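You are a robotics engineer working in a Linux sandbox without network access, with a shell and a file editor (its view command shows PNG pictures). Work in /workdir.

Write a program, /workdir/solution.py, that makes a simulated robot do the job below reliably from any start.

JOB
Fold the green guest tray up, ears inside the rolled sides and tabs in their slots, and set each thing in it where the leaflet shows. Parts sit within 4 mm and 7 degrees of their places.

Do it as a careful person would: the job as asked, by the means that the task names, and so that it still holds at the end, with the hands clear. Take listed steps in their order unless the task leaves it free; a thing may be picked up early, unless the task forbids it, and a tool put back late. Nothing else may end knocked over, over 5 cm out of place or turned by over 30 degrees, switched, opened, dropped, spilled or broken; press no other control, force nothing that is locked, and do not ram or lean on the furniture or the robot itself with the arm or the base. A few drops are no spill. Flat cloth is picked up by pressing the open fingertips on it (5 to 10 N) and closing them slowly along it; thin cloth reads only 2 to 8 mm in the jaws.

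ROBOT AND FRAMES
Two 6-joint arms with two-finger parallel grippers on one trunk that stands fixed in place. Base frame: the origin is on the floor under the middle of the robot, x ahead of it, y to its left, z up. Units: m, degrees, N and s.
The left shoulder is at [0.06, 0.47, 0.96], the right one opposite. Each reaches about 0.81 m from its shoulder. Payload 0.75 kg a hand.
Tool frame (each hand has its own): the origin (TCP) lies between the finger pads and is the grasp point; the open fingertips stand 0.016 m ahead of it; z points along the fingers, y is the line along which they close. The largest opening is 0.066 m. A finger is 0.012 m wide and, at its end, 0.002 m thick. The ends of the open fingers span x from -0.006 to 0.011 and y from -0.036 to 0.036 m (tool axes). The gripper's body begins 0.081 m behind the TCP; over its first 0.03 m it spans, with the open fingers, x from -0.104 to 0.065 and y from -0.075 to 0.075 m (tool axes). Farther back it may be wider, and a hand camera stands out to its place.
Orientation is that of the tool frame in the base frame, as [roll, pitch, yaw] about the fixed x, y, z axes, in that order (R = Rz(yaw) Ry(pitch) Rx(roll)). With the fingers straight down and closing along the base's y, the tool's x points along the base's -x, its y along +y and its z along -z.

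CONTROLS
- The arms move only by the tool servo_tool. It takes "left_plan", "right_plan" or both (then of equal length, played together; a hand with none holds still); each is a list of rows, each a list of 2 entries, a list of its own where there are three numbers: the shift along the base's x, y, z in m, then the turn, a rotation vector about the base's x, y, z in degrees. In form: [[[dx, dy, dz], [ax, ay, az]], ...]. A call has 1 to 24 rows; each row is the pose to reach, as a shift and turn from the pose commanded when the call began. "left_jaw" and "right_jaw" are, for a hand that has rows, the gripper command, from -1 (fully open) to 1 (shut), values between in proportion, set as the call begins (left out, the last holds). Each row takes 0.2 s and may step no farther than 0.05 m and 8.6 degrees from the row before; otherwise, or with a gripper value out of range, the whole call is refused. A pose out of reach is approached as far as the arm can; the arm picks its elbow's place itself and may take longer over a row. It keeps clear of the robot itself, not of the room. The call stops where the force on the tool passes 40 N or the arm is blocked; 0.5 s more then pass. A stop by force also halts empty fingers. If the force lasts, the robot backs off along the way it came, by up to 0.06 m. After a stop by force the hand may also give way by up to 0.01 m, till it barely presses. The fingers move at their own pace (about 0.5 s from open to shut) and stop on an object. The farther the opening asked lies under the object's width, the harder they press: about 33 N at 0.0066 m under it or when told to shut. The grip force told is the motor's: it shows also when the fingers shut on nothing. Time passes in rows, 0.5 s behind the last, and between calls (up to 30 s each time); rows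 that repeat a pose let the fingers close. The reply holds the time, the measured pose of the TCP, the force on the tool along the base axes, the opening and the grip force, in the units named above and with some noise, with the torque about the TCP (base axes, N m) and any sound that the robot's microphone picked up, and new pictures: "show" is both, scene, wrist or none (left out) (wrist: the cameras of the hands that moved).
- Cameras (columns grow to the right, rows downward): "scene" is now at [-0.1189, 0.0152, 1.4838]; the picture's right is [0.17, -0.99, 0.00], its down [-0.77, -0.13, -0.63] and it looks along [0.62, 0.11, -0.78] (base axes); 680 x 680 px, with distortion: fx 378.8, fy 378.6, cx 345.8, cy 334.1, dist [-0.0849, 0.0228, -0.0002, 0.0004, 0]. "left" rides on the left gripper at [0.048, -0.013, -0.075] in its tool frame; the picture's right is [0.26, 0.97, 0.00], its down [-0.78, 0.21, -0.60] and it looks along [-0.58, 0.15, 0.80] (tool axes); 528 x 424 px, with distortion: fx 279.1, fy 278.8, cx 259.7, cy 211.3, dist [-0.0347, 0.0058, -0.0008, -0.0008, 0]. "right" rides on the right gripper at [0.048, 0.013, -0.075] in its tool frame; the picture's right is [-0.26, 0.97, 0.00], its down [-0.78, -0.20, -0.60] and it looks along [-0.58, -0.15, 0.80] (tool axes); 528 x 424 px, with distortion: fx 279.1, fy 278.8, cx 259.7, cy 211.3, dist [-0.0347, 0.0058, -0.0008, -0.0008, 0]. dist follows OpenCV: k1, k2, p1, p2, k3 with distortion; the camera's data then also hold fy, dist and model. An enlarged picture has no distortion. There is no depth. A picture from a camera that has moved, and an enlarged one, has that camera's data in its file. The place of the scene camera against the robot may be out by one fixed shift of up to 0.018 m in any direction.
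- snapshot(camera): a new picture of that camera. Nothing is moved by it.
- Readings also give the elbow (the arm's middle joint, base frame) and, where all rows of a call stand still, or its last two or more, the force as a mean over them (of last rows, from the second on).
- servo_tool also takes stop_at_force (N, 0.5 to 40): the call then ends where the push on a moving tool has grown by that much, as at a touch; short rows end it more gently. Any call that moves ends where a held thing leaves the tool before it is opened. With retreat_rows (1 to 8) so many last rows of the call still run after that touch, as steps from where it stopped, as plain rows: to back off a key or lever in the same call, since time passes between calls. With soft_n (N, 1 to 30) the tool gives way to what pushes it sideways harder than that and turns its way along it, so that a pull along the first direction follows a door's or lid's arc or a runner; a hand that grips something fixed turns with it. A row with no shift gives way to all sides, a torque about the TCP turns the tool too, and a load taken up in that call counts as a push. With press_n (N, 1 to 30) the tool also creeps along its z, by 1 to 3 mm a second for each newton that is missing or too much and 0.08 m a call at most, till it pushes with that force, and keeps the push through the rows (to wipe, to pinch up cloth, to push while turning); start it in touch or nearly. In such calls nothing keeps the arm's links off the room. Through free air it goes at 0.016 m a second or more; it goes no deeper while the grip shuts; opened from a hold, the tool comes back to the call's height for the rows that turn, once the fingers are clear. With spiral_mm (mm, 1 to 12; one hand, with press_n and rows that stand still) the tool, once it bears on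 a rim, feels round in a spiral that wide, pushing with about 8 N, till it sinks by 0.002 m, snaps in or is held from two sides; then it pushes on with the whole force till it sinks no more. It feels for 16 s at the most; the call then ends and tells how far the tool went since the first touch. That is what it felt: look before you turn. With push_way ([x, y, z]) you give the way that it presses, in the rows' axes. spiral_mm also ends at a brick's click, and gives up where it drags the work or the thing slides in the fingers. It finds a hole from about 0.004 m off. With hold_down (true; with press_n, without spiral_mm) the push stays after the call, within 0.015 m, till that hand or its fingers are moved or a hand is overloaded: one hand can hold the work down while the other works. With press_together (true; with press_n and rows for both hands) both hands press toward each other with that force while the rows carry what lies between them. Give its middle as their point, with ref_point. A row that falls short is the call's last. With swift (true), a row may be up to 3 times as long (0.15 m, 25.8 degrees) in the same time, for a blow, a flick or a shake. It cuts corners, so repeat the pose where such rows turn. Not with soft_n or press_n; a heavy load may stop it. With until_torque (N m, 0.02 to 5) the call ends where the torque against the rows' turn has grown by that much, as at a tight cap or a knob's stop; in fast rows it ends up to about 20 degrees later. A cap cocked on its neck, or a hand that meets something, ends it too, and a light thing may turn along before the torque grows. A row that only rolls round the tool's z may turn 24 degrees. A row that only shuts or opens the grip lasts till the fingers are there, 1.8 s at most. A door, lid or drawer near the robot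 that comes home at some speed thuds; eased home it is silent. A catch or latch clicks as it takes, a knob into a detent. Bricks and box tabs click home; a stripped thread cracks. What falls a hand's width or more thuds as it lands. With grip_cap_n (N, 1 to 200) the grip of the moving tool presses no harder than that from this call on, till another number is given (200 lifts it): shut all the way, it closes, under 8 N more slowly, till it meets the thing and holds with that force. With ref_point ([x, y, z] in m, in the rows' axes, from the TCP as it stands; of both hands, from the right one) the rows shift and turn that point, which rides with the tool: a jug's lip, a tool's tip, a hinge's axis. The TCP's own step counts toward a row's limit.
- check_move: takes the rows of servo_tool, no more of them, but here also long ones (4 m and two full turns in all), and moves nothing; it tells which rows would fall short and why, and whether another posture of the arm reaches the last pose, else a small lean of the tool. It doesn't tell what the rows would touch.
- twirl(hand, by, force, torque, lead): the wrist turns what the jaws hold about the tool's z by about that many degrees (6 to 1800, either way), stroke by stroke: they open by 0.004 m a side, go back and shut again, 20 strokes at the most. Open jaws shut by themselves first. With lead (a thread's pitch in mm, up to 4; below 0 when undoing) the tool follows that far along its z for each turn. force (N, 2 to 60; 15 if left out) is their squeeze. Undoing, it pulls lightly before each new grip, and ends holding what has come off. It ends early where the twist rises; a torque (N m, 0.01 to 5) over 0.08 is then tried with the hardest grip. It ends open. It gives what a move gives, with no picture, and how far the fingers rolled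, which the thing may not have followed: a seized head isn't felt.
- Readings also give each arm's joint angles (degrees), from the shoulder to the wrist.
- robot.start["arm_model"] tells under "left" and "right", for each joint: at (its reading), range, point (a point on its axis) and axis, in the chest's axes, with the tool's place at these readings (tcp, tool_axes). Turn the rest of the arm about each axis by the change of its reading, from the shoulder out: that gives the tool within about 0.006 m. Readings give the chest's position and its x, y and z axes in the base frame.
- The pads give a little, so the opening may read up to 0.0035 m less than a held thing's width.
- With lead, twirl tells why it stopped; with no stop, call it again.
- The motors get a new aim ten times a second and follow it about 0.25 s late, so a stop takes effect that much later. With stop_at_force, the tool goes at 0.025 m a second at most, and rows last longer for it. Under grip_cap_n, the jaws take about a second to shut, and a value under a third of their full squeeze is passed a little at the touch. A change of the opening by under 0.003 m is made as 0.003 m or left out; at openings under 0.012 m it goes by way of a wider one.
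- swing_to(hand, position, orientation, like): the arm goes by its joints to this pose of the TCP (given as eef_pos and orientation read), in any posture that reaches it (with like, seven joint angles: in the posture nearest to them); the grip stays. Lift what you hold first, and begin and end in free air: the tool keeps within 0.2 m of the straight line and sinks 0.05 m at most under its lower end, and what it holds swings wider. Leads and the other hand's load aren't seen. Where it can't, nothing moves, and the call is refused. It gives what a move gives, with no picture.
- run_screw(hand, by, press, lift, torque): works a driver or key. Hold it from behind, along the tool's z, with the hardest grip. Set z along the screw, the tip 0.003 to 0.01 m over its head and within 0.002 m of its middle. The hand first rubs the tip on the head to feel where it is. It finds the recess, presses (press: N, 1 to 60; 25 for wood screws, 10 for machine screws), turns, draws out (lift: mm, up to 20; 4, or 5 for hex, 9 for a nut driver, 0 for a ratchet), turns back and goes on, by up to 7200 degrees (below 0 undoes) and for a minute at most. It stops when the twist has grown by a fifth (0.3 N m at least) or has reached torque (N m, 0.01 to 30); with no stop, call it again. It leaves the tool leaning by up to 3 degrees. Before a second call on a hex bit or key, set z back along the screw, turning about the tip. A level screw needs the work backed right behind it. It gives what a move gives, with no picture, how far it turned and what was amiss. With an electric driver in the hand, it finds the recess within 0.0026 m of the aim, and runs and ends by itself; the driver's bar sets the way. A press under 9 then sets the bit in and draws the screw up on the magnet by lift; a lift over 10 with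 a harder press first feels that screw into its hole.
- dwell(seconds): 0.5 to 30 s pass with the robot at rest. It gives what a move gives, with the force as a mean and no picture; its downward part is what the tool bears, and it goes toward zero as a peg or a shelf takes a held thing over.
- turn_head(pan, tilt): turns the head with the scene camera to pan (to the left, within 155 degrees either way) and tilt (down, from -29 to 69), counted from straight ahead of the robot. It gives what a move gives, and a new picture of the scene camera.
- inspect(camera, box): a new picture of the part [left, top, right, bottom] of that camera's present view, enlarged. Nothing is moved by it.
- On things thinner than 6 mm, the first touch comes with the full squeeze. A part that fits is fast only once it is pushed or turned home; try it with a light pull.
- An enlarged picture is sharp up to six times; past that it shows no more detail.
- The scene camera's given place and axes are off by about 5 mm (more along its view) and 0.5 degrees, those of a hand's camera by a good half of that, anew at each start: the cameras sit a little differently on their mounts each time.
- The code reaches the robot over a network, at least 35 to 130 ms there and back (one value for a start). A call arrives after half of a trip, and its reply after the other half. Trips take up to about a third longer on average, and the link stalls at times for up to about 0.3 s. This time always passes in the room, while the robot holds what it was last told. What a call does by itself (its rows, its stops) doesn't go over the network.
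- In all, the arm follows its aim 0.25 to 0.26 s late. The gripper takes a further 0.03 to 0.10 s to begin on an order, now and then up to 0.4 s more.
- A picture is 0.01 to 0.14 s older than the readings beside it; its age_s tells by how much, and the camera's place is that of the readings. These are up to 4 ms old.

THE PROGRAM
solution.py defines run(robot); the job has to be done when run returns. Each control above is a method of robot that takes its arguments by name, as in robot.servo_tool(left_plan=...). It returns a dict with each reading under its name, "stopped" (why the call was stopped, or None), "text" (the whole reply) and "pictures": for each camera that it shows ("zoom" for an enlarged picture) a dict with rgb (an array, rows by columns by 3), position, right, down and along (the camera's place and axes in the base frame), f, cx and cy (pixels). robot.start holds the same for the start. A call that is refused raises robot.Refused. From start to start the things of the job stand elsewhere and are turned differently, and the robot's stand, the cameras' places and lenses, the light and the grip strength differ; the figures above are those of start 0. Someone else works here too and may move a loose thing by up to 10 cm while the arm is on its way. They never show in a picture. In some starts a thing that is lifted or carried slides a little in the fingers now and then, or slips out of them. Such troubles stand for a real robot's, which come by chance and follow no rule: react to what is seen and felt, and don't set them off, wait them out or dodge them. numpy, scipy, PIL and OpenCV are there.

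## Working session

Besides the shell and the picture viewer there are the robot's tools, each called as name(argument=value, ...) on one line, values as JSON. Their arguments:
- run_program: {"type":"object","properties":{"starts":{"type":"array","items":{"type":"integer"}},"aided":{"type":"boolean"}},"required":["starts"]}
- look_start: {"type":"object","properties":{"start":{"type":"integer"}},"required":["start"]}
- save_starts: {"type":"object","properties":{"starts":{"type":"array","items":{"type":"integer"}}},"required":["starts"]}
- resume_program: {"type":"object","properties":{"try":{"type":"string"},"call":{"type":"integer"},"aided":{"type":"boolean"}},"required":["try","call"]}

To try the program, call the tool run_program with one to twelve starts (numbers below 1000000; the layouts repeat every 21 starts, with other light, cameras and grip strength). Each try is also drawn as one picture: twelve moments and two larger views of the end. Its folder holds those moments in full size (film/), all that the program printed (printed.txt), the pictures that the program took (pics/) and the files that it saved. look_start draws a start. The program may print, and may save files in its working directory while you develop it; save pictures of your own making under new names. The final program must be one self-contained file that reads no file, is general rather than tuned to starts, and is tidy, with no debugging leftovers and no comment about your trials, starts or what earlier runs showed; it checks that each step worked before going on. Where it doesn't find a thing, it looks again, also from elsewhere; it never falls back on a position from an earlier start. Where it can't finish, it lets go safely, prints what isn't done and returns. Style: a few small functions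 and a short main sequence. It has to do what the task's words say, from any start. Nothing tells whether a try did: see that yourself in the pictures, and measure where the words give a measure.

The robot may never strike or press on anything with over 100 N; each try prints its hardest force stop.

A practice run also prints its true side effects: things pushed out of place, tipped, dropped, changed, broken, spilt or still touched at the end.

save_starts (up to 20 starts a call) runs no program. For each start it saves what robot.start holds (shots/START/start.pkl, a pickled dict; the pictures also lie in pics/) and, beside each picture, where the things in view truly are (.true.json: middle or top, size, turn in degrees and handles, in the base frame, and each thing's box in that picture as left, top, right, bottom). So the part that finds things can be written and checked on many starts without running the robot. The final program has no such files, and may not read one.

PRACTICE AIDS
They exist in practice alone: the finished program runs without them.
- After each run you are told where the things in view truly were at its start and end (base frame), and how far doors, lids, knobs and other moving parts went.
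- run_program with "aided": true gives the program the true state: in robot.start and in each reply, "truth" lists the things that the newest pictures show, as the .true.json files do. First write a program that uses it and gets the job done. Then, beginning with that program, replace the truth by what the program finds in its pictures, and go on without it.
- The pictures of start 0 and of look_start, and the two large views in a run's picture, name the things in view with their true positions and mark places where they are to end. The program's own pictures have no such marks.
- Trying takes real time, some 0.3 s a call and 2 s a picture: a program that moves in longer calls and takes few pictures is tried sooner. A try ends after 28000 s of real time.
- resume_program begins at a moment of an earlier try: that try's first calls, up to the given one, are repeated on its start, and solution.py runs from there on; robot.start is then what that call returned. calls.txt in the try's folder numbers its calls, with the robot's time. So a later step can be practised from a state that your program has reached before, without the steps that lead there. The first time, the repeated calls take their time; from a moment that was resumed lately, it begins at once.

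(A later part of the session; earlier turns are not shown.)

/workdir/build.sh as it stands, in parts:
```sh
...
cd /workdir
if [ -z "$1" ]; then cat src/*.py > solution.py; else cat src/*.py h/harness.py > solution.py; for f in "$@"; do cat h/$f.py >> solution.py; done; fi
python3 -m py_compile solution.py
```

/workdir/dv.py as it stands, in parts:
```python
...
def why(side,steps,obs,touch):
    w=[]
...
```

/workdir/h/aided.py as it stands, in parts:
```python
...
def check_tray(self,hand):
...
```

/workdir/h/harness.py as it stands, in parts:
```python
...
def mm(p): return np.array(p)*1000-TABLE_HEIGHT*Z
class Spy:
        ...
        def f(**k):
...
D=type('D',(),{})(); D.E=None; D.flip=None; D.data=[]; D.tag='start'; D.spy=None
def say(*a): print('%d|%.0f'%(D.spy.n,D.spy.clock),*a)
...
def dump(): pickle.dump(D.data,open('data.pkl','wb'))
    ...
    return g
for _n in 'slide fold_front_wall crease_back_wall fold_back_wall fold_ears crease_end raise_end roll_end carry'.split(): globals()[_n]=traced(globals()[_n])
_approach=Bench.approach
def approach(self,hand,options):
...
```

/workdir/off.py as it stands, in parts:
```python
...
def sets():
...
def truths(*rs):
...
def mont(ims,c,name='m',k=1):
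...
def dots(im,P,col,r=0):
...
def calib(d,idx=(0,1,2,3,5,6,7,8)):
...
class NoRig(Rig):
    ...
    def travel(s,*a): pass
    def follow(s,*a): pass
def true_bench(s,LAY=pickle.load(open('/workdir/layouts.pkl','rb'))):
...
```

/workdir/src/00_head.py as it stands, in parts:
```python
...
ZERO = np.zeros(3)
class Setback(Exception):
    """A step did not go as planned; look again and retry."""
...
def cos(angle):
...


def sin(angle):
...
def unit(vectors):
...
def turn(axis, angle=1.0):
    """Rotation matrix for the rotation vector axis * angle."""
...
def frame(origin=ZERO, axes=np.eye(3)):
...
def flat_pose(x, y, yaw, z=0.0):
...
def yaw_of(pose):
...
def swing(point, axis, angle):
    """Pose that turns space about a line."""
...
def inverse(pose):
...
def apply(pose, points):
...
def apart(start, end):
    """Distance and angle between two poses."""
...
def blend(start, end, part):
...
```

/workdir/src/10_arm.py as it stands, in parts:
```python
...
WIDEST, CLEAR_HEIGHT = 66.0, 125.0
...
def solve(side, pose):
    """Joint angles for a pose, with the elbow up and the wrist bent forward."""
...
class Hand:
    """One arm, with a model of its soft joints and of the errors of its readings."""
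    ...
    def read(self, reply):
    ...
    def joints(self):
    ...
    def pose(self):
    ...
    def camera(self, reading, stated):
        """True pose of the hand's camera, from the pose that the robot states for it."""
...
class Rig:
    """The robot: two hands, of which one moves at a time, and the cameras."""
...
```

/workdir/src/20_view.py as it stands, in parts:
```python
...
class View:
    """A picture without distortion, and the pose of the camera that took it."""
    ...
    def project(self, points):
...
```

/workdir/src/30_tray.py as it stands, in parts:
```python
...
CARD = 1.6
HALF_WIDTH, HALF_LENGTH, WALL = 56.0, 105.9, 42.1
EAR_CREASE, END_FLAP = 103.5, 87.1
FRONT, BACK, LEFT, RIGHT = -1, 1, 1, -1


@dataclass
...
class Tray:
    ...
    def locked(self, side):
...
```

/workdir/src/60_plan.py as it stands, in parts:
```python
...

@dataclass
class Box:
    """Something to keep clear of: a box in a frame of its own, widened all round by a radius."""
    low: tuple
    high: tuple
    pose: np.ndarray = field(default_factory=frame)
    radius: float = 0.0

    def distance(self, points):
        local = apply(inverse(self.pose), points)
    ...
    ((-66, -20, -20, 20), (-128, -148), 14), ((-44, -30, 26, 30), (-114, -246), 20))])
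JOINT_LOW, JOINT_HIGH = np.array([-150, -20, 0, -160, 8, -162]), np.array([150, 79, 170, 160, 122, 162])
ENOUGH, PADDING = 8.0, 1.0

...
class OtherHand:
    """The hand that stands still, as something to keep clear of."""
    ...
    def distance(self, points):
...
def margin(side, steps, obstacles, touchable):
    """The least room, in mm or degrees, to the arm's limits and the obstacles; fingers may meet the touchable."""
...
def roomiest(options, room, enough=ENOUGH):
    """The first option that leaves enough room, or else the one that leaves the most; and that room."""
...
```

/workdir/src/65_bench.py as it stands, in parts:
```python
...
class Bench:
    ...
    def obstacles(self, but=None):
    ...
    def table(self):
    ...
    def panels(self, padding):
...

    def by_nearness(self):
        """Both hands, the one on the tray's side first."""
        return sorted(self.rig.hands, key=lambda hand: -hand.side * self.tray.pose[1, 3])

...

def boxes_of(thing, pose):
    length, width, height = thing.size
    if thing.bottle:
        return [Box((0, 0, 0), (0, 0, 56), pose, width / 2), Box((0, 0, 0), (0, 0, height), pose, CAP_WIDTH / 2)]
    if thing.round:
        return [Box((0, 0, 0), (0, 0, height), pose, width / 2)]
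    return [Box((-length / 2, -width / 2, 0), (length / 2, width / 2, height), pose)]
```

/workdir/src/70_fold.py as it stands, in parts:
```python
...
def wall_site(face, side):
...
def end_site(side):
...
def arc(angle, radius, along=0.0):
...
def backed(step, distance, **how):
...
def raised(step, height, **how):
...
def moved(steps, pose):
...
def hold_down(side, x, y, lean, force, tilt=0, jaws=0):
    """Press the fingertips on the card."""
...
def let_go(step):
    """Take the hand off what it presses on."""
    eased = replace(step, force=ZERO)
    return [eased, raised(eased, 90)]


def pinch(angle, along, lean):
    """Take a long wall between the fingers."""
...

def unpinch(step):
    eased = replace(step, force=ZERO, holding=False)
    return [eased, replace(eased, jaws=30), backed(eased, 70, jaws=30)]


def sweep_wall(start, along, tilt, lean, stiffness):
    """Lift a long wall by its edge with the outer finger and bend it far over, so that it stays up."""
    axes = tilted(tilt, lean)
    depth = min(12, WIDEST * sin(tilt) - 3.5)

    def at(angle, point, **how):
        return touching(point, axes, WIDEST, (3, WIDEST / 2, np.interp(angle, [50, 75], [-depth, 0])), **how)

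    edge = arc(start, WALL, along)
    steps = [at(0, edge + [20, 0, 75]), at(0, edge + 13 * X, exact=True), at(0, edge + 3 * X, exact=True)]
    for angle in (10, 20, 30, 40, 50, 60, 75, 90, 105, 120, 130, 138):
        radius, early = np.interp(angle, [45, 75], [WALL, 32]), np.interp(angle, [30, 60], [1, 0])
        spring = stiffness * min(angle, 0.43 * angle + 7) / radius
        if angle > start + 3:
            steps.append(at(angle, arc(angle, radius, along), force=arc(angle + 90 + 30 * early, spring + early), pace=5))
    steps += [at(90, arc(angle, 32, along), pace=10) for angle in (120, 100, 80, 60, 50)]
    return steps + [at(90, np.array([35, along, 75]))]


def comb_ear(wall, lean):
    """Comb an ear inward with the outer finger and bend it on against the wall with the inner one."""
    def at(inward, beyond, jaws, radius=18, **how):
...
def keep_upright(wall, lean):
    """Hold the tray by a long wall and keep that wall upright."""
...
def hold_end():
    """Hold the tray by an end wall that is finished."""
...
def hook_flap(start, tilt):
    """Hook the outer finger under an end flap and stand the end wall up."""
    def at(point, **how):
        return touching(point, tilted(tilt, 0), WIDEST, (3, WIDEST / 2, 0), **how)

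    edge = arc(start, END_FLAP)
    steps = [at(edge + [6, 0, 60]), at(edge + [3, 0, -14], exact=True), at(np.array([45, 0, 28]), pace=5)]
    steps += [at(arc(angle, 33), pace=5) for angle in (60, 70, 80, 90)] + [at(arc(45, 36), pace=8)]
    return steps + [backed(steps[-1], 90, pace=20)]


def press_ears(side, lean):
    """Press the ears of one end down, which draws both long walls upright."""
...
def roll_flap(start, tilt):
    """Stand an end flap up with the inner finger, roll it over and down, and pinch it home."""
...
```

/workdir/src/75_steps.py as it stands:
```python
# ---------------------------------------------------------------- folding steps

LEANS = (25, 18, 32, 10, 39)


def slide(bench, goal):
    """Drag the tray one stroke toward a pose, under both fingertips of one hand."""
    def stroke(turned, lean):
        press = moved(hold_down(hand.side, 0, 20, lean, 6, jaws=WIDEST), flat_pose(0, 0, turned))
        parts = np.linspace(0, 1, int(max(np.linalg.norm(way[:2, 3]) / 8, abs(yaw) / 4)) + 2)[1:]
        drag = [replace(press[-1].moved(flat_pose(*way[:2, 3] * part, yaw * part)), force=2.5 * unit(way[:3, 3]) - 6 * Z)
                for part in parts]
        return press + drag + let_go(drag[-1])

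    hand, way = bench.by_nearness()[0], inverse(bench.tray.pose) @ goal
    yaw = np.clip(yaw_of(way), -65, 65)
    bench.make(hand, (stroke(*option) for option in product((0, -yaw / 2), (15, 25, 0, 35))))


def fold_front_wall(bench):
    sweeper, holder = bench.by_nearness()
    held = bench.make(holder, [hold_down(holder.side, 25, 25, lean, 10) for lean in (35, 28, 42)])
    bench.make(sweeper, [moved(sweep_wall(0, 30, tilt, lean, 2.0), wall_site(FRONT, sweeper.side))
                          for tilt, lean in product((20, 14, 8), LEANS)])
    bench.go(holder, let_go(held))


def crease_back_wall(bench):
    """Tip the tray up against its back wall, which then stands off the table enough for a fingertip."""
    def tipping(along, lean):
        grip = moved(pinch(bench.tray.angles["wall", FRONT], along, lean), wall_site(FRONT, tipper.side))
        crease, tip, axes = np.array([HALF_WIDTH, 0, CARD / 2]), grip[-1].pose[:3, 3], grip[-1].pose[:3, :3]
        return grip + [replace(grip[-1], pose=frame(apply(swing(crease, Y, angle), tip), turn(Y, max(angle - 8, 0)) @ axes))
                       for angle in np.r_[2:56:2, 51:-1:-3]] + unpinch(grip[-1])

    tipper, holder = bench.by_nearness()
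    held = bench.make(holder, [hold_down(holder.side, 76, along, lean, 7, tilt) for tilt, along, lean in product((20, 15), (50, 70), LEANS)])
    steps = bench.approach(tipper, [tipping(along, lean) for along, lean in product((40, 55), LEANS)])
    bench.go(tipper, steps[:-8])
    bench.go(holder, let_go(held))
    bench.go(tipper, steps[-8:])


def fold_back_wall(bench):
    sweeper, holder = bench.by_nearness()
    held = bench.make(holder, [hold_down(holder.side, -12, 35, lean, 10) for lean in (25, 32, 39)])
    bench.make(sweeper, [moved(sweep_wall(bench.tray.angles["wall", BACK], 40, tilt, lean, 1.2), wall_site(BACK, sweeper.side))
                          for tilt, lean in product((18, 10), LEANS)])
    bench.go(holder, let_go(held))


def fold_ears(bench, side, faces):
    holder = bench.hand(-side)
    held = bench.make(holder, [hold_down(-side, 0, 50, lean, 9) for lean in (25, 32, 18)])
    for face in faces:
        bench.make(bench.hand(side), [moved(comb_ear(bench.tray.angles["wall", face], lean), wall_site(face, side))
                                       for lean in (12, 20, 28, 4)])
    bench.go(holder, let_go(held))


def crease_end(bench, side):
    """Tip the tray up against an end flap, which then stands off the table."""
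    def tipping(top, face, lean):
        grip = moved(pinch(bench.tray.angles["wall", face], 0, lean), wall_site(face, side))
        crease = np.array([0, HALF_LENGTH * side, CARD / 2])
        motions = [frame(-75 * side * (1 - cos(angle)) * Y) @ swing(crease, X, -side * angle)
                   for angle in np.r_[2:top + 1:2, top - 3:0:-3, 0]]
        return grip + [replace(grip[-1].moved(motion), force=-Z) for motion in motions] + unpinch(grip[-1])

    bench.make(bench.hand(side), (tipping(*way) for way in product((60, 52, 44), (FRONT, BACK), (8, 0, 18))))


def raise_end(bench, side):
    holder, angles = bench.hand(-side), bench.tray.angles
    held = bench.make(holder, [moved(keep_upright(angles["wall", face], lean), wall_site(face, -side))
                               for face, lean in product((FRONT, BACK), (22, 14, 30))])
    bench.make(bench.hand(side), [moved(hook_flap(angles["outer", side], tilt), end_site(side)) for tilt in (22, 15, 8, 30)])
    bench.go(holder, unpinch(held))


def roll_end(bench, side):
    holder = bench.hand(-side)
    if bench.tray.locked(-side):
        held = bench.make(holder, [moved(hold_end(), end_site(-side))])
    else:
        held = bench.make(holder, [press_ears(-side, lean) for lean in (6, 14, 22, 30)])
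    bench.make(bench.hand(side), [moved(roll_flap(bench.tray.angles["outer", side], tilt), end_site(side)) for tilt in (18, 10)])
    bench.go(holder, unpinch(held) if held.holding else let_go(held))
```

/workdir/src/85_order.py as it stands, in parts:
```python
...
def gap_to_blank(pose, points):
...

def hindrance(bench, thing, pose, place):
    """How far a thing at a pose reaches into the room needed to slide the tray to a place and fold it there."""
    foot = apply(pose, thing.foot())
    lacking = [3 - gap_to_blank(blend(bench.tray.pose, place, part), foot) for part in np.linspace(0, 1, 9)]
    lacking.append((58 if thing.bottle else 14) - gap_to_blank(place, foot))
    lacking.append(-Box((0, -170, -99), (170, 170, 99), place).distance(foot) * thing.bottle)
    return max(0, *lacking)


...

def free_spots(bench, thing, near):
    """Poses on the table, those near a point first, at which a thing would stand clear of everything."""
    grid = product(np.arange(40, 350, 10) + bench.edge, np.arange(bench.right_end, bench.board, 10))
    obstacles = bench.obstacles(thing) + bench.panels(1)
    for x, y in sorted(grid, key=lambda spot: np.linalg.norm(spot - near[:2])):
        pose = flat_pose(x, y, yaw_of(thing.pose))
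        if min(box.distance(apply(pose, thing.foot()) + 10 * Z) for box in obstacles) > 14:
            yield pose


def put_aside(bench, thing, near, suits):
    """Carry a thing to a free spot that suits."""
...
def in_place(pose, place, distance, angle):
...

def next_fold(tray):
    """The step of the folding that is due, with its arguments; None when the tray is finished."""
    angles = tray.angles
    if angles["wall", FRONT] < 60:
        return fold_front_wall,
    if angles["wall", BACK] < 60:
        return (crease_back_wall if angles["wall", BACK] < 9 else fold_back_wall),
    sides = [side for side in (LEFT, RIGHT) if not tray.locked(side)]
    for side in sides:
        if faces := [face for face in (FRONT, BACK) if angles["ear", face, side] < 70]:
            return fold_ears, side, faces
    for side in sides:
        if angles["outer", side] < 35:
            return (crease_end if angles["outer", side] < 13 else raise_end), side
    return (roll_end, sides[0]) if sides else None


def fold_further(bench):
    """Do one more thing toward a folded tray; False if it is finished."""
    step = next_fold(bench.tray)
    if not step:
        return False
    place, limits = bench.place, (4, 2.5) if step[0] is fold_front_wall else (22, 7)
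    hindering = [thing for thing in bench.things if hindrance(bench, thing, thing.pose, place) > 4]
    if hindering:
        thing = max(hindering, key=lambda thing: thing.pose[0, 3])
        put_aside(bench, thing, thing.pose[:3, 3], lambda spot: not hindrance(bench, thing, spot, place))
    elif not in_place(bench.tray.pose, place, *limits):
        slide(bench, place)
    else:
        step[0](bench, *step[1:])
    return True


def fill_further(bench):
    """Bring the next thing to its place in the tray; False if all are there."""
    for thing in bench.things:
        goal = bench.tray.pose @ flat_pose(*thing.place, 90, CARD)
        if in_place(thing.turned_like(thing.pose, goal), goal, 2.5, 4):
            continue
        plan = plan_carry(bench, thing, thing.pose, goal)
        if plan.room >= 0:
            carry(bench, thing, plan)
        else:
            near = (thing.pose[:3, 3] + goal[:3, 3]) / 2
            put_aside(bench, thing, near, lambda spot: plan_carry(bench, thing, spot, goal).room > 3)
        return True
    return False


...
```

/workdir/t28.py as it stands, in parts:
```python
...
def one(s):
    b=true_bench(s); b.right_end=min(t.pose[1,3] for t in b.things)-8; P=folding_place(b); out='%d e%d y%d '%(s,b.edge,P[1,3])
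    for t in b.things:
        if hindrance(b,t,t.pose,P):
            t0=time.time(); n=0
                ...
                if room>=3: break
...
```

```bash
cd /workdir && cat > t31.py <<'E'
exec(open('dv.py').read())
def bend(side,steps): return min(solve(side,s.pose)[4] for s in steps)
def one(a):
    s,y,yaw=a; b=true_bench(s); b.things=[]; b.board=600; b.leaflet=flat_pose(b.edge+268,y,0); out='e%d y%4d yaw%4d '%(b.edge,y,yaw)
    for side in (1,-1):
        c=apply(flat_pose(0,0,yaw),[-98.2,30*side,0]); P=b.tray.pose=flat_pose(b.edge-16-c[0],y,yaw); touch=b.panels(1)+[b.table()]
        H=[moved(hold_down(-side,25,25,lean,10),P) for lean in (35,28,42,20)]; h,r=roomiest(H,lambda st:margin(-side,st,b.obstacles(),touch),2); kh=[x is h for x in H].index(True)
        obs=b.obstacles()+[OtherHand(h[-1])]; opts=list(product((20,14,8,0),LEANS+(0,))); S=[moved(sweep_wall(0,30,t,l,2.),P@wall_site(FRONT,side)) for t,l in opts]
        st,r2=roomiest(S,lambda st:margin(side,st,obs,touch),2); k=[x is st for x in S].index(True)
        out+='| %s hold %d %3.0f sweep %-9s %-14s bend %2.0f '%('LR'[side<0],kh,r,opts[k],why(side,st,obs,touch),bend(side,st))
    return out
JOINT_LOW[4]=14
from multiprocessing import Pool
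with Pool(2) as p: print('\n'.join(p.map(one,[(s,y,yaw) for s,ys in ((0,(0,45)),(13,(0,70)),(6,(0,70))) for y in ys for yaw in (-24,-12,0,12,24)])))
E
OMP_NUM_THREADS=1 python3 t31.py
```

```text
e350 y   0 yaw -24 | L hold 1   8 sweep (20, 32)  8:lo4@1        bend 23 | R hold 0   3 sweep (20, 25)  11:lo4@14      bend 25 
e350 y   0 yaw -12 | L hold 0   8 sweep (14, 25)  2:hand@14      bend 17 | R hold 0   8 sweep (20, 18)  9:hand@10      bend 27 
e350 y   0 yaw   0 | L hold 0   8 sweep (20, 18)  4:lo4@1        bend 19 | R hold 0   8 sweep (20, 18)  4:lo4@1        bend 19 
e350 y   0 yaw  12 | L hold 0   8 sweep (20, 18)  9:hand@10      bend 27 | R hold 0   8 sweep (14, 25)  2:hand@14      bend 17 
e350 y   0 yaw  24 | L hold 0   3 sweep (20, 25)  11:lo4@14      bend 25 | R hold 1   8 sweep (20, 32)  8:lo4@1        bend 23 
e350 y  45 yaw -24 | L hold 0   4 sweep (20, 25)  3:lo4@1        bend 17 | R hold 0   8 sweep (20, 25)  16:hand@14     bend 32 
e350 y  45 yaw -12 | L hold 0   8 sweep (14, 32)  3:hand@14      bend 20 | R hold 0   8 sweep (20, 25)  7:lo4@2        bend 22 
e350 y  45 yaw   0 | L hold 0   8 sweep (14, 39)  1:hi5@1        bend 17 | R hold 0   8 sweep (20, 18)  9:hand@10      bend 25 
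e350 y  45 yaw  12 | L hold 0   3 sweep (20, 18)  6:lo4@2        bend 21 | R hold 0   8 sweep (20, 18)  5:lo4@1        bend 20 
e350 y  45 yaw  24 | L hold 2  -8 sweep (20, 25)  5:lo4@14       bend 19 | R hold 1   7 sweep (20, 32)  7:lo4@1        bend 22 
e300 y   0 yaw -24 | L hold 1   4 sweep (20, 32)  3:hi5@1        bend 20 | R hold 0   8 sweep (20, 25)  8:box0@1       bend 24 
e300 y   0 yaw -12 | L hold 0   7 sweep (14, 39)  5:hi5@1        bend 21 | R hold 0   8 sweep (20, 25)  2:lo4@2        bend 16 
e300 y   0 yaw   0 | L hold 0   8 sweep (20, 18)  3:lo4@1        bend 18 | R hold 0   8 sweep (20, 18)  3:lo4@1        bend 18 
e300 y   0 yaw  12 | L hold 0   8 sweep (20, 25)  2:lo4@2        bend 16 | R hold 0   7 sweep (14, 39)  5:lo5@1        bend 21 
e300 y   0 yaw  24 | L hold 0   8 sweep (20, 25)  8:box0@1       bend 24 | R hold 1   4 sweep (20, 32)  3:lo5@1        bend 20 
e300 y  70 yaw -24 | L hold 1   8 sweep (14, 32)  3:hand@14      bend 26 | R hold 0   8 sweep (20, 25)  8:box0@1       bend 34 
e300 y  70 yaw -12 | L hold 0   8 sweep (14, 32)  3:hi5@1        bend 19 | R hold 0   8 sweep (20, 25)  11:lo4@2       bend 25 
e300 y  70 yaw   0 | L hold 0   8 sweep (8, 25)   -5:hand@14     bend 11 | R hold 0   8 sweep (20, 25)  2:lo4@1        bend 16 
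e300 y  70 yaw  12 | L hold 0   8 sweep (20, 18)  3:lo4@2        bend 18 | R hold 0   8 sweep (20, 18)  6:lo4@1        bend 20 
e300 y  70 yaw  24 | L hold 2   1 sweep (20, 25)  2:lo4@14       bend 17 | R hold 3   8 sweep (14, 39)  0:hand@14      bend 28 
e250 y   0 yaw -24 | L hold 3   8 sweep (14, 39)  0:hand@14      bend 27 | R hold 0   8 sweep (14, 32)  -33:box0@1     bend 12 
e250 y   0 yaw -12 | L hold 1   6 sweep (14, 18)  -14:box0@1     bend 13 | R hold 0   8 sweep (14, 25)  -24:box0@1     bend 14 
e250 y   0 yaw   0 | L hold 0   8 sweep (8, 39)   -8:box0@1      bend 11 | R hold 0   8 sweep (8, 39)   -8:box0@1      bend 11 
e250 y   0 yaw  12 | L hold 0   8 sweep (14, 25)  -24:box0@1     bend 14 | R hold 1   6 sweep (14, 18)  -14:box0@1     bend 13 
e250 y   0 yaw  24 | L hold 0   8 sweep (14, 32)  -33:box0@1     bend 12 | R hold 3   8 sweep (14, 39)  0:hand@14      bend 27 
e250 y  70 yaw -24 | L hold 1   7 sweep (14, 10)  -14:box0@1     bend 13 | R hold 0   8 sweep (0, 32)   -19:box0@1     bend 14 
e250 y  70 yaw -12 | L hold 0   4 sweep (20, 10)  -22:box0@1     bend 14 | R hold 0   8 sweep (0, 32)   -10:box0@1     bend 13 
e250 y  70 yaw   0 | L hold 0   8 sweep (8, 18)   -8:box0@1      bend 12 | R hold 0   8 sweep (8, 32)   -8:box0@1      bend 10 
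e250 y  70 yaw  12 | L hold 0   8 sweep (0, 39)   -13:box0@1     bend 13 | R hold 0   4 sweep (14, 25)  -12:box0@1     bend 14 
e250 y  70 yaw  24 | L hold 0   8 sweep (14, 25)  -28:box0@1     bend 13 | R hold 3   4 sweep (14, 39)  0:hand@14      bend 24 
```

```bash
cd /workdir && cat > t32.py <<'E'
exec(open('dv.py').read())
for s,d in sets():
    if s!=6: continue
    rig,tray,scene,shots,ok,_=calib(d); T=truths(d['start'],d['scene'],*d['zooms']); print(tray.pose[:3,3],mm(T['tray']['centre']))
    vs=[View(d['scene']['pictures']['scene'],rig.scene_error)]
    for n,q,r in d['hand']:
        h=rig.hands[n=='right']; v=View(r['pictures'][n]); v.pose=h.camera(q,v.stated); vs.append(v)
    for n in ('left','right'):
        v=View(d['start']['pictures'][n]); h=Hand(n,1 if n=='left' else -1,d['start']); v.pose=rig.hands[n=='right'].camera(h.reading,v.stated); vs.append(v)
    pickle.dump([(v.rgb.astype(np.uint8),v.focal,v.centre,v.pose) for v in vs],open('v6.pkl','wb'))
    ims=[]
    for v in vs:
        im=v.rgb.copy()
        for z,col in ((90,(255,0,0)),(0,(0,255,255))):
            P=np.c_[[175]*400,np.linspace(-700,700,400),[z]*400]; P=P[(P-v.eye)@v.pose[:3,2]>20]; dots(im,v.project(P),col,1)
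        ims.append(cv2.resize(im,(396,318)))
    mont(ims[:1]+ims[1:9]+ims[11:18]+ims[-2:],4)
E
OMP_NUM_THREADS=1 python3 t32.py
```

```text
[404.16 -31.46   0.  ] [401. -31.   1.]
```

View /workdir/pics/m.png

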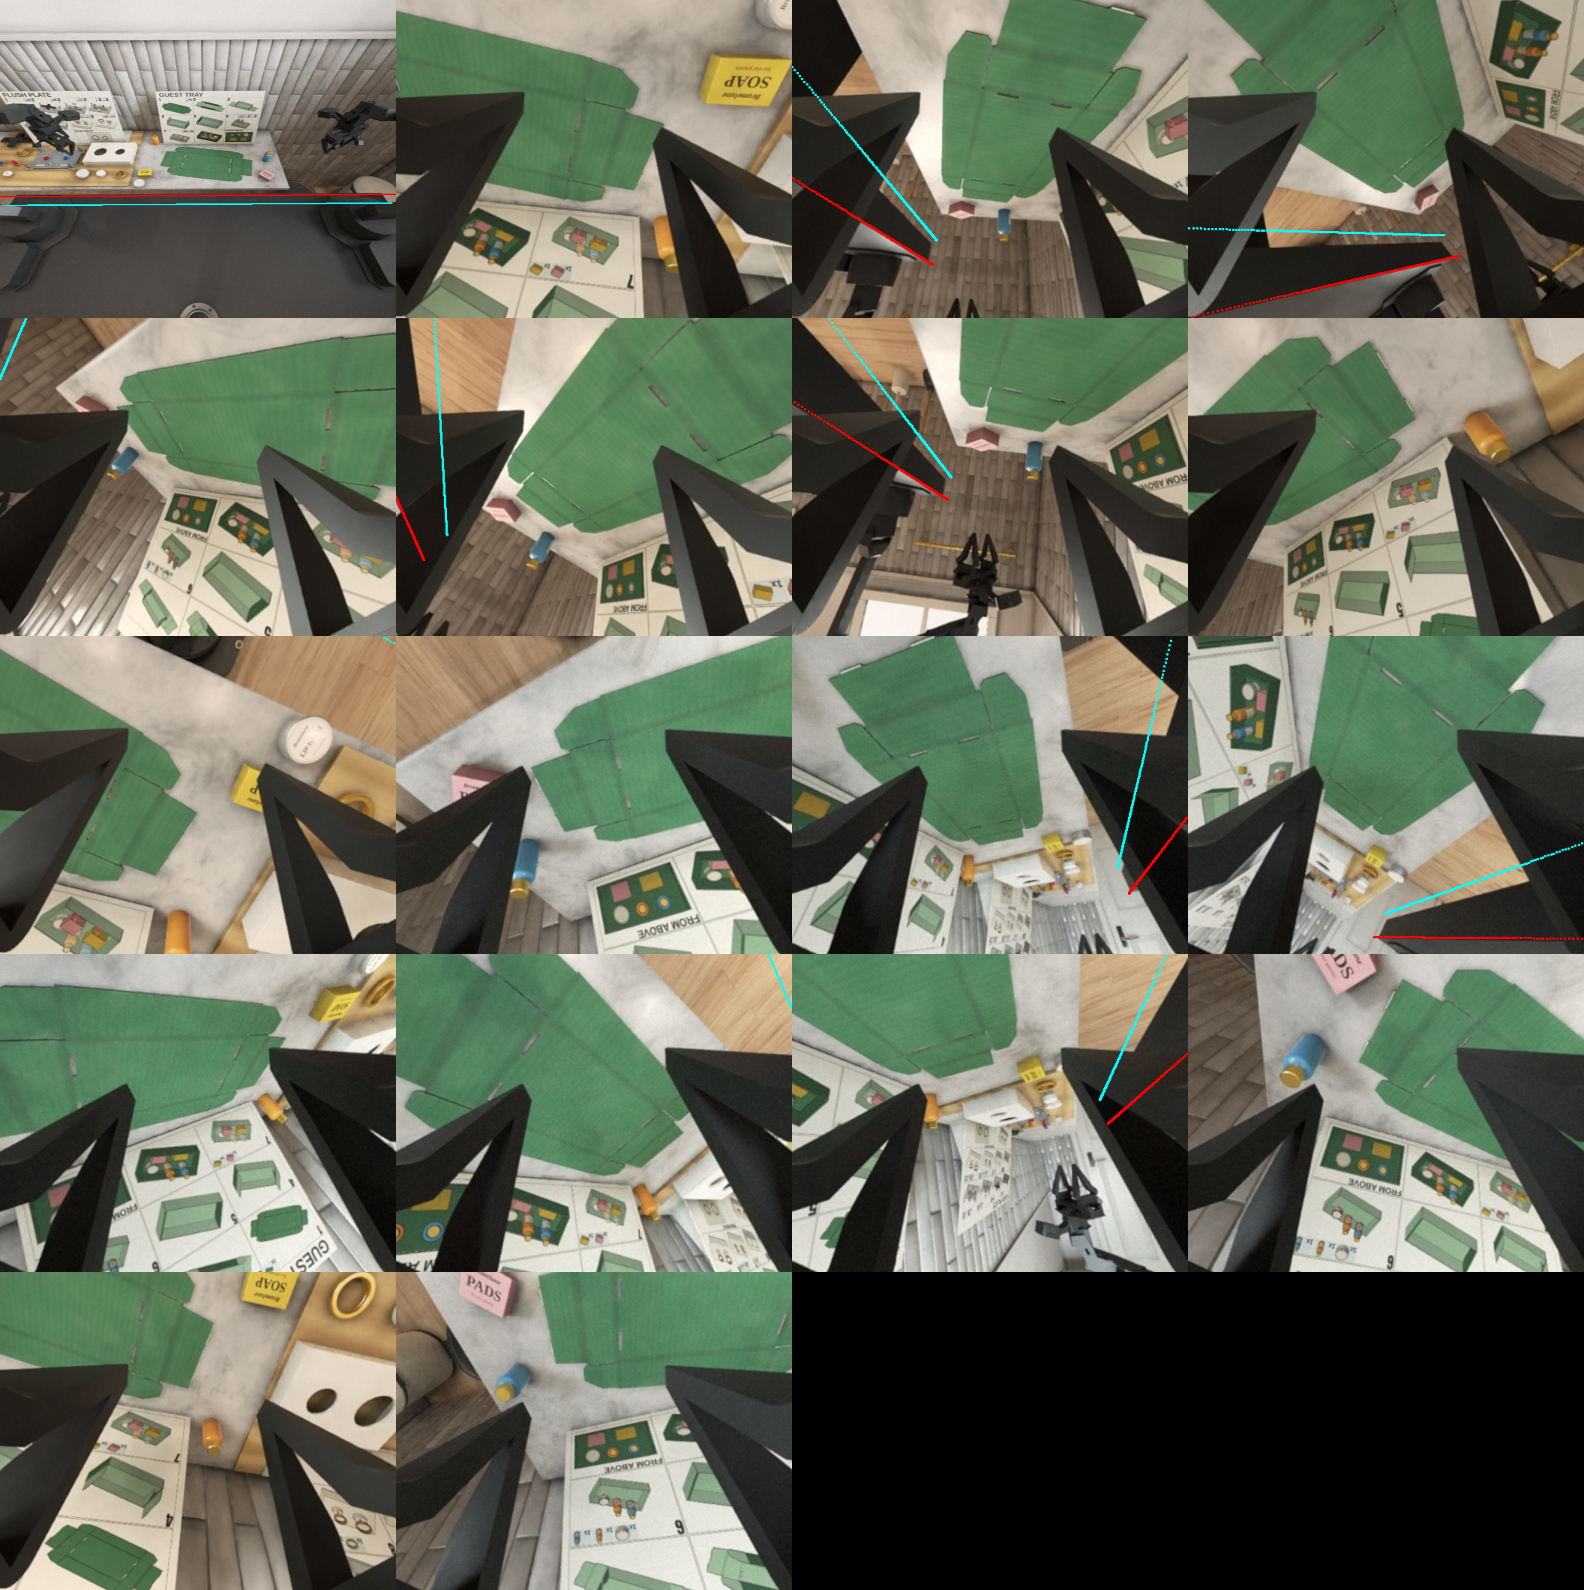

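```bash
cd /workdir && python3 - <<'E'
p='src/65_bench.py'; s=open(p).read()
a=s.index('    def by_nearness'); b=s.index('def boxes_of')
s=s[:a]+'''    def sides(self):
        """Both sides, that on which the tray lies first."""
        return (LEFT, RIGHT) if self.tray.pose[1, 3] > 0 else (RIGHT, LEFT)

    def hand(self, side):
        return self.rig.hands[side == RIGHT]

    def choose(self, side, options, beside=()):
        """The move for one hand that has room. Moves are lists of steps in the tray's frame."""
        obstacles = self.obstacles() + [OtherHand(step.moved(self.tray.pose)) for step in beside]
        touchable = self.panels(1) + [self.table()]
        steps, room = roomiest(options, lambda steps: margin(side, moved(steps, self.tray.pose), obstacles, touchable), SNUG)
        return Move(room, side, steps)

    def choose_pair(self, holds, works, sides):
        """A hold for one hand and a move beside it for the other, which is on one of the sides."""
        def pairs():
            for side in sides:
                for steps in holds(-side):
                    hold = self.choose(-side, [steps])
                    yield hold, self.choose(side, works(side), steps[-1:]) if hold.room > TOO_TIGHT else hold

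        return roomiest(pairs(), lambda pair: min(move.room for move in pair), SNUG)[0]

    def make(self, move):
        """Go to the start of a move, check on the tray from there and make the move."""
        if move.room <= TOO_TIGHT:
            raise Setback("there is no room for the hand")
        self.rig.travel(self.hand(move.side), move.steps[0].moved(self.tray.pose))
        self.check_tray(self.hand(move.side))
        self.go(move.side, move.steps)

    def make_pair(self, holds, works, sides):
        hold, work = self.choose_pair(holds, works, sides)
        self.make(hold)
        self.make(work)
        self.go(hold.side, let_go(hold.steps[-1]))

    def go(self, side, steps):
        self.rig.follow(self.hand(side), moved(steps, self.tray.pose))


'''+s[b:]
s=s.replace('''@dataclass
class Bench:''','''@dataclass
class Move:
    room: float
    side: int
    steps: list


@dataclass
class Bench:''')
open(p,'w').write(s)

p='src/60_plan.py'; s=open(p).read()
s=s.replace("ENOUGH, PADDING = 8.0, 1.0","ENOUGH, SNUG, TOO_TIGHT = 8.0, 2.0, -8.0").replace("-160, 8, -162","-160, 14, -162")
open(p,'w').write(s)

p='src/70_fold.py'; s=open(p).read()
s=s.replace('''    """Take the hand off what it presses on."""
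    eased = replace(step, force=ZERO)
    return [eased, raised(eased, 90)]
''','''    """Take the hand off what it presses on or pinches."""
    eased = replace(step, force=ZERO, holding=False, exact=False)
    if step.holding:
        return [eased, replace(eased, jaws=30), backed(eased, 70, jaws=30)]
    return [eased, raised(eased, 90)]
''')
a=s.index('def unpinch'); b=s.index('def sweep_wall'); s=s[:a]+s[b:]
s=s.replace("""    edge = arc(start, WALL, along)
    steps = [at(0, edge + [20, 0, 75]), at(0, edge + 13 * X, exact=True), at(0, edge + 3 * X, exact=True)]
    for angle in (10, 20, 30, 40, 50, 60, 75, 90, 105, 120, 130, 138):""","""    edge, off = arc(start, WALL, along), (6 + depth * sin(tilt)) * X
    steps = [at(0, edge + off + 75 * Z), at(0, edge + off + 20 * Z, exact=True), at(0, edge + off, exact=True)]
    for angle in (4, 10, 20, 30, 40, 50, 60, 75, 90, 105, 120, 130, 138, 138, 138, 138):""")
s=s.replace("for angle in (60, 70, 80, 90)]","for angle in (60, 70, 80, 90, 90, 90)]")
open(p,'w').write(s)

open('src/75_steps.py','w').write('''# ---------------------------------------------------------------- folding steps

LEANS = (25, 18, 32, 10, 39)
OVERHANG = 11.0


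def slide(bench, goal):
    """Drag the flat blank toward a place under the fingertips."""
    def stroke(side, lean):
        press = hold_down(side, 0, 20, lean, 5, jaws=WIDEST)
        drag = replace(press[-1].moved(frame(way)), force=2.3 * unit(way) - 5 * Z, pace=7)
        return press + [replace(press[-1], force=drag.force), drag, drag] + let_go(drag)

    way, side = apply(inverse(bench.tray.pose), goal[:3, 3]), bench.sides()[0]
    bench.make(bench.choose(side, (stroke(side, lean) for lean in (15, 25, 5, 35))))


def shift(bench, goal):
    """Take the tray by a long wall that stands, and move it to a pose, or by a quarter turn toward it."""
    def moving(side, face, along, lean):
        grip = moved(pinch(bench.tray.angles["wall", face], along, lean), wall_site(face, side))
        path = [grip[-1].moved(flat_pose(*way[:2, 3] * part, yaw * part, 2.5)) for part in np.linspace(0, 1, 8)]
        down = raised(path[-1], -2.5, exact=True)
        return grip + [replace(step, pace=8) for step in path] + [down] + let_go(down)

    way = inverse(bench.tray.pose) @ goal
    yaw = np.clip(yaw_of(way), -95, 95)
    faces = [face for face in (FRONT, BACK) if bench.tray.angles["wall", face] > STANDING]
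    moves = (bench.choose(side, (moving(side, *option) for option in product(faces, (0, 40), (10, 0, 20, 30, -10))))
             for side in bench.sides())
    bench.make(roomiest(moves, lambda move: move.room, SNUG)[0])


def fold_front_wall(bench):
    bench.make_pair(lambda side: (hold_down(side, 25, y, lean, 10) for y, lean in product((55, 75), (35, 28, 42))),
                    lambda side: (moved(sweep_wall(0, along, tilt, lean, 2.0), wall_site(FRONT, side))
                                  for tilt, along, lean in product((20, 14, 9), (0, 15), LEANS)), bench.sides())


def crease_back_wall(bench):
    """Tip the tray up against its back wall, which then stands off the table enough for a fingertip."""
    def tipping(side, along, lean):
        grip = moved(pinch(bench.tray.angles["wall", FRONT], along, lean), wall_site(FRONT, side))
        crease, tip, axes = np.array([HALF_WIDTH, 0, CARD / 2]), grip[-1].pose[:3, 3], grip[-1].pose[:3, :3]
        return grip + [replace(grip[-1], pose=frame(apply(swing(crease, Y, angle), tip), turn(Y, max(angle - 8, 0)) @ axes))
                       for angle in np.r_[2:56:2, 55, 55, 51:14:-3]]

    hold, tip = bench.choose_pair(
        lambda side: (hold_down(side, 76, along, lean, 7, tilt) for tilt, along, lean in product((20, 15), (50, 70), LEANS)),
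        lambda side: (tipping(side, *option) for option in product((40, 55), LEANS)), bench.sides())
    bench.make(hold)
    bench.make(tip)
    bench.go(hold.side, let_go(hold.steps[-1]))
    bench.go(tip.side, tip.steps[10:3:-1] + let_go(tip.steps[4]))


def fold_back_wall(bench):
    start = bench.tray.angles["wall", BACK]
    bench.make_pair(lambda side: (hold_down(side, -12, y, lean, 10) for y, lean in product((45, 65), (25, 32, 39))),
                    lambda side: (moved(sweep_wall(start, along, tilt, lean, 1.2), wall_site(BACK, side))
                                  for tilt, along, lean in product((18, 10), (40, 55), LEANS)), bench.sides())


def fold_ear(bench, face, side):
    wall = bench.tray.angles["wall", face]
    bench.make_pair(lambda side: (hold_down(side, 0, 50, lean, 9) for lean in (25, 32, 18)),
                    lambda side: (moved(comb_ear(wall, lean), wall_site(face, side)) for lean in (12, 20, 4, 28)), [side])


def crease_end(bench, side):
    """Tip the tray up against an end flap, which then stands off the table."""
    def tipping(top, face, along, lean):
        grip = moved(pinch(bench.tray.angles["wall", face], along, lean), wall_site(face, side))
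        crease = np.array([0, HALF_LENGTH * side, CARD / 2])
        motions = [frame(-75 * side * (1 - cos(angle)) * Y) @ swing(crease, X, -side * angle)
                   for angle in np.r_[2:top + 1:2, top, top, top:0:-3, 0]]
        return grip + [replace(grip[-1].moved(motion), force=-Z) for motion in motions] + let_go(grip[-1])

    bench.make(bench.choose(side, (tipping(*way) for way in product((60, 52), (FRONT, BACK), (20, 45, 0), (-10, 0, -20, 8)))))


def raise_end(bench, side):
    angles = bench.tray.angles
    bench.make_pair(lambda side: (moved(keep_upright(angles["wall", face], lean), wall_site(face, side))
                                  for face, lean in product((FRONT, BACK), (22, 14, 30, 6))),
                    lambda side: (moved(hook_flap(angles["outer", side], tilt), end_site(side)) for tilt in (22, 15, 8, 30)), [side])


def roll_end(bench, side):
    def holds(side):
        return [moved(hold_end(), end_site(side))] if bench.tray.locked(side) else [press_ears(side, lean) for lean in (6, 14, 22, 30)]

    start = bench.tray.angles["outer", side]
    bench.make_pair(holds, lambda side: (moved(roll_flap(start, tilt), end_site(side)) for tilt in (18, 10)), [side])


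''')

p='src/30_tray.py'; s=open(p).read()
s=s.replace("FRONT, BACK, LEFT, RIGHT = -1, 1, 1, -1\n","FRONT, BACK, LEFT, RIGHT = -1, 1, 1, -1\nSTANDING = 58.0             # a long wall counts as folded from this angle on\n")
open(p,'w').write(s)

p='src/85_order.py'; s=open(p).read()
a=s.index('def hindrance'); b=s.index('def free_spots')
s=s[:a]+'''def route(bench, place):
    """The poses that the tray has yet to go through: flat, it first has to hang its front wall over the table's edge."""
    yaw = yaw_of(bench.tray.pose)
    overhanging = flat_pose(bench.edge - OVERHANG + (HALF_WIDTH + WALL) * cos(yaw), place[1, 3], yaw)
    return [bench.tray.pose] + [overhanging] * int(bench.tray.angles["wall", FRONT] < STANDING) + [place]


def hindrance(bench, thing, pose, place):
    """How far a thing at a pose reaches into the room needed to bring the tray to a place and fold it there."""
    foot, poses = apply(pose, thing.foot()), route(bench, place)
    lacking = [3 - gap_to_blank(blend(start, end, part), foot) for start, end in zip(poses, poses[1:]) for part in np.linspace(0, 1, 7)]
    lacking.append((58 if thing.bottle else 14) - gap_to_blank(place, foot))
    lacking.append(-Box((0, -170, -99), (170, 170, 99), place).distance(foot) * thing.bottle)
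    return max(0, *lacking)


def folding_place(bench):
    """Where both hands reach the tray and little is in the way."""
    def cost(place):
        depths = {thing: hindrance(bench, thing, thing.pose, place) for thing in bench.things}
        return abs(place[1, 3]) / 4 + sum(30 + depth * (not thing.bottle) for thing, depth in depths.items() if depth)

    x = np.clip(385, bench.edge + 66, bench.edge + 112)
    return min((flat_pose(x, y, 0) for y in range(-60, 61, 5) if y + 238 <= bench.board), key=cost)


'''+s[b:]
a=s.index('def next_fold'); b=s.index('def fill_further')
s=s[:a]+'''def next_fold(tray):
    """The step of the folding that is due, with its arguments; None when the tray is finished."""
    angles = tray.angles
    if angles["wall", FRONT] < STANDING:
        return fold_front_wall,
    if angles["wall", BACK] < STANDING:
        return (crease_back_wall if angles["wall", BACK] < 9 else fold_back_wall),
    sides = [side for side in (LEFT, RIGHT) if not tray.locked(side)]
    for side, face in product(sides, (FRONT, BACK)):
        if angles["ear", face, side] < 70:
            return fold_ear, face, side
    for side in sides:
        if angles["outer", side] < 30:
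            return (crease_end if angles["outer", side] < 13 else raise_end), side
    return (roll_end, sides[0]) if sides else None


def fold_further(bench):
    """Do one more thing toward a folded tray; False if it is finished."""
    step = next_fold(bench.tray)
    if not step:
        return False
    flat, goal = step[0] is fold_front_wall, route(bench, bench.place)[1]
    x, y, _ = np.abs(goal - bench.tray.pose)[:3, 3]
    hindering = [thing for thing in bench.things if hindrance(bench, thing, thing.pose, bench.place) > 4]
    if hindering:
        thing = max(hindering, key=lambda thing: thing.pose[0, 3])
        put_aside(bench, thing, thing.pose[:3, 3], lambda spot: not hindrance(bench, thing, spot, bench.place))
    elif flat and (x > 3 or y > 12):
        slide(bench, goal)
    elif not flat and not in_place(bench.tray.pose, goal, 12, 5):
        shift(bench, goal)
    else:
        step[0](bench, *step[1:])
    return True


'''+s[b:]
open(p,'w').write(s)

p='h/harness.py'; s=open(p).read()
s=s.replace("'slide fold_front_wall crease_back_wall fold_back_wall fold_ears ","'slide shift fold_front_wall crease_back_wall fold_back_wall fold_ear ")
s=s[:s.index('_approach=Bench.approach')]+'''_make=Bench.make
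def make(self,move):
    if move.room<2: say('  room %.0f'%move.room,move.side)
    return _make(self,move)
Bench.make=make
_settle=Rig.settle; D.settles=[]
def settle(self,hand,step):
    e0=apart(hand.pose,step.pose); n=D.spy.n; _settle(self,hand,step); D.settles.append((*e0,*apart(hand.pose,step.pose),D.spy.n-n,hand.joints[4],hand.joints[2],D.spy.n))
Rig.settle=settle
def dump(): pickle.dump(D.data,open('data.pkl','wb')); pickle.dump(D.settles,open('settles.pkl','wb'))
'''
open(p,'w').write(s)
E
cat > t33.py <<'E'
exec(open('dv.py').read())
LOG=[]
_choose=Bench.choose
def choose(self,side,options,beside=()):
    options=list(options); m=_choose(self,side,options,beside); m.k=[x is m.steps for x in options].index(True); m.beside=beside; return m
def make(self,m):
    obs=self.obstacles()+[OtherHand(st.moved(self.tray.pose)) for st in m.beside]
    LOG.append('LR'[m.side<0]+str(m.k)+('/'+why(m.side,moved(m.steps,self.tray.pose),obs,self.panels(1)+[self.table()]) if m.room<2 else ''))
Bench.choose,Bench.make=choose,make
def carry(b,t,plan): LOG.append('%s(%d,%d)r%d'%(t.name.split()[-1][:4],plan.goal[0,3]-b.edge,plan.goal[1,3],plan.room)); t.pose=plan.goal
def one(s):
    b=true_bench(s); b.place=folding_place(b); A=b.tray.angles; out='%d e%d y%d'%(s,b.edge,b.place[1,3]); t0=time.time()
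    def wrapf(n,f,eff):
        def g(b,*a): LOG.append('|'+n); f(b,*a); eff(*a)
        return g
    G=globals()
    if 'orig' not in G: G['orig']={n:G[n] for n in 'slide shift fold_front_wall crease_back_wall fold_back_wall fold_ear crease_end raise_end roll_end'.split()}
    def setp(g): b.tray.pose=g
    for n,sh,eff in (('slide','S',setp),('shift','M',setp),('fold_front_wall','F',lambda:A.update({('wall',-1):73})),('crease_back_wall','CB',lambda:A.update({('wall',1):17})),('fold_back_wall','B',lambda:A.update({('wall',1):73})),
        ('fold_ear','E',lambda f,s:A.update({('ear',f,s):86})),('crease_end','CE',lambda s:A.update({('outer',s):22})),('raise_end','R',lambda s:A.update({('outer',s):40})),('roll_end','L',lambda s:A.update({('outer',s):90,('top',s):90,('inner',s):90,('wall',1):88,('wall',-1):88}))):
        G[n]=wrapf(sh,orig[n],eff)
    LOG.clear()
    try:
        for _ in range(30):
            if not fold_further(b): break
        if FILL:
            LOG.append('\n     ')
            for _ in range(12):
                if not fill_further(b): break
    except Setback as e: LOG.append('SETBACK '+str(e))
    return out+' '+' '.join(LOG)+' %.0fs'%(time.time()-t0)
FILL=len(sys.argv)>2
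from multiprocessing import Pool
with Pool(2) as p:
    for o in p.imap(one,eval(sys.argv[1])): print(o,flush=True)
E
OMP_NUM_THREADS=1 timeout 570 python3 t33.py "range(20)" fill
```

```text
0 e350 y20 mout(220,-200)r8 |S L0 |F R0 L1 |M L0 |CB R0 L1 |B R0 L2 |E R0 L0 |E R0 L0 |E L0 R0 |E L0 R0 |CE L34/0:lo4@30 |R R0 L0 |CE R30/-3:lo4@30 |R L0 R3 |L R0 L0 |L L0 R0 
      tin(92,-35)r8 loti(94,20)r0 mout(94,75)r8 box(40,-22)r8 soap(40,62)r8 9s
1 e350 y60 tin(140,387)r8 box(160,-163)r8 |S L0 |F R0 L1 |M L0 |CB R0/0:hi1@2 L3 |B R0 L2 |E R0 L0 |E R0 L0 |E L0 R0 |E L0 R1/-1:reach@0 |CE L34/-1:lo4@30 |R R0 L0 |CE R0/-7:lo4@30 |R L0 R3 |L R0 L0 |L L0 R0 
      tin(92,5)r8 loti(94,60)r8 mout(94,115)r6 box(40,18)r8 soap(40,102)r8 6s
2 e350 y0 |S R0 |F L0 R1 |M R0 |CB L0 R1 |B L0 R4 |E R0 L0 |E R0 L0 |E L0 R0 |E L0 R0 |CE L26/-1:lo4@30 |R R0 L3 |CE R26/-1:lo4@30 |R L0 R3 |L R0 L1 |L L0 R0 
      tin(92,-55)r8 loti(94,0)r8 mout(94,55)r8 box(40,-42)r8 soap(40,42)r8 3smultiprocessing.pool.RemoteTraceback: 
"""
Traceback (most recent call last):
  File "/workdir/t33.py", line 29, in one
    if not fill_further(b): break
           ~~~~~~~~~~~~^^^
  File "<string>", line 1426, in fill_further
AttributeError: 'NoneType' object has no attribute 'room'
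"""

The above exception was the direct cause of the following exception:

Traceback (most recent call last):
  File "/workdir/t33.py", line 35, in <module>
    for o in p.imap(one,eval(sys.argv[1])): print(o,flush=True)
             ~~~~~~^^^^^^^^^^^^^^^^^^^^^^^
AttributeError: 'NoneType' object has no attribute 'room'
```

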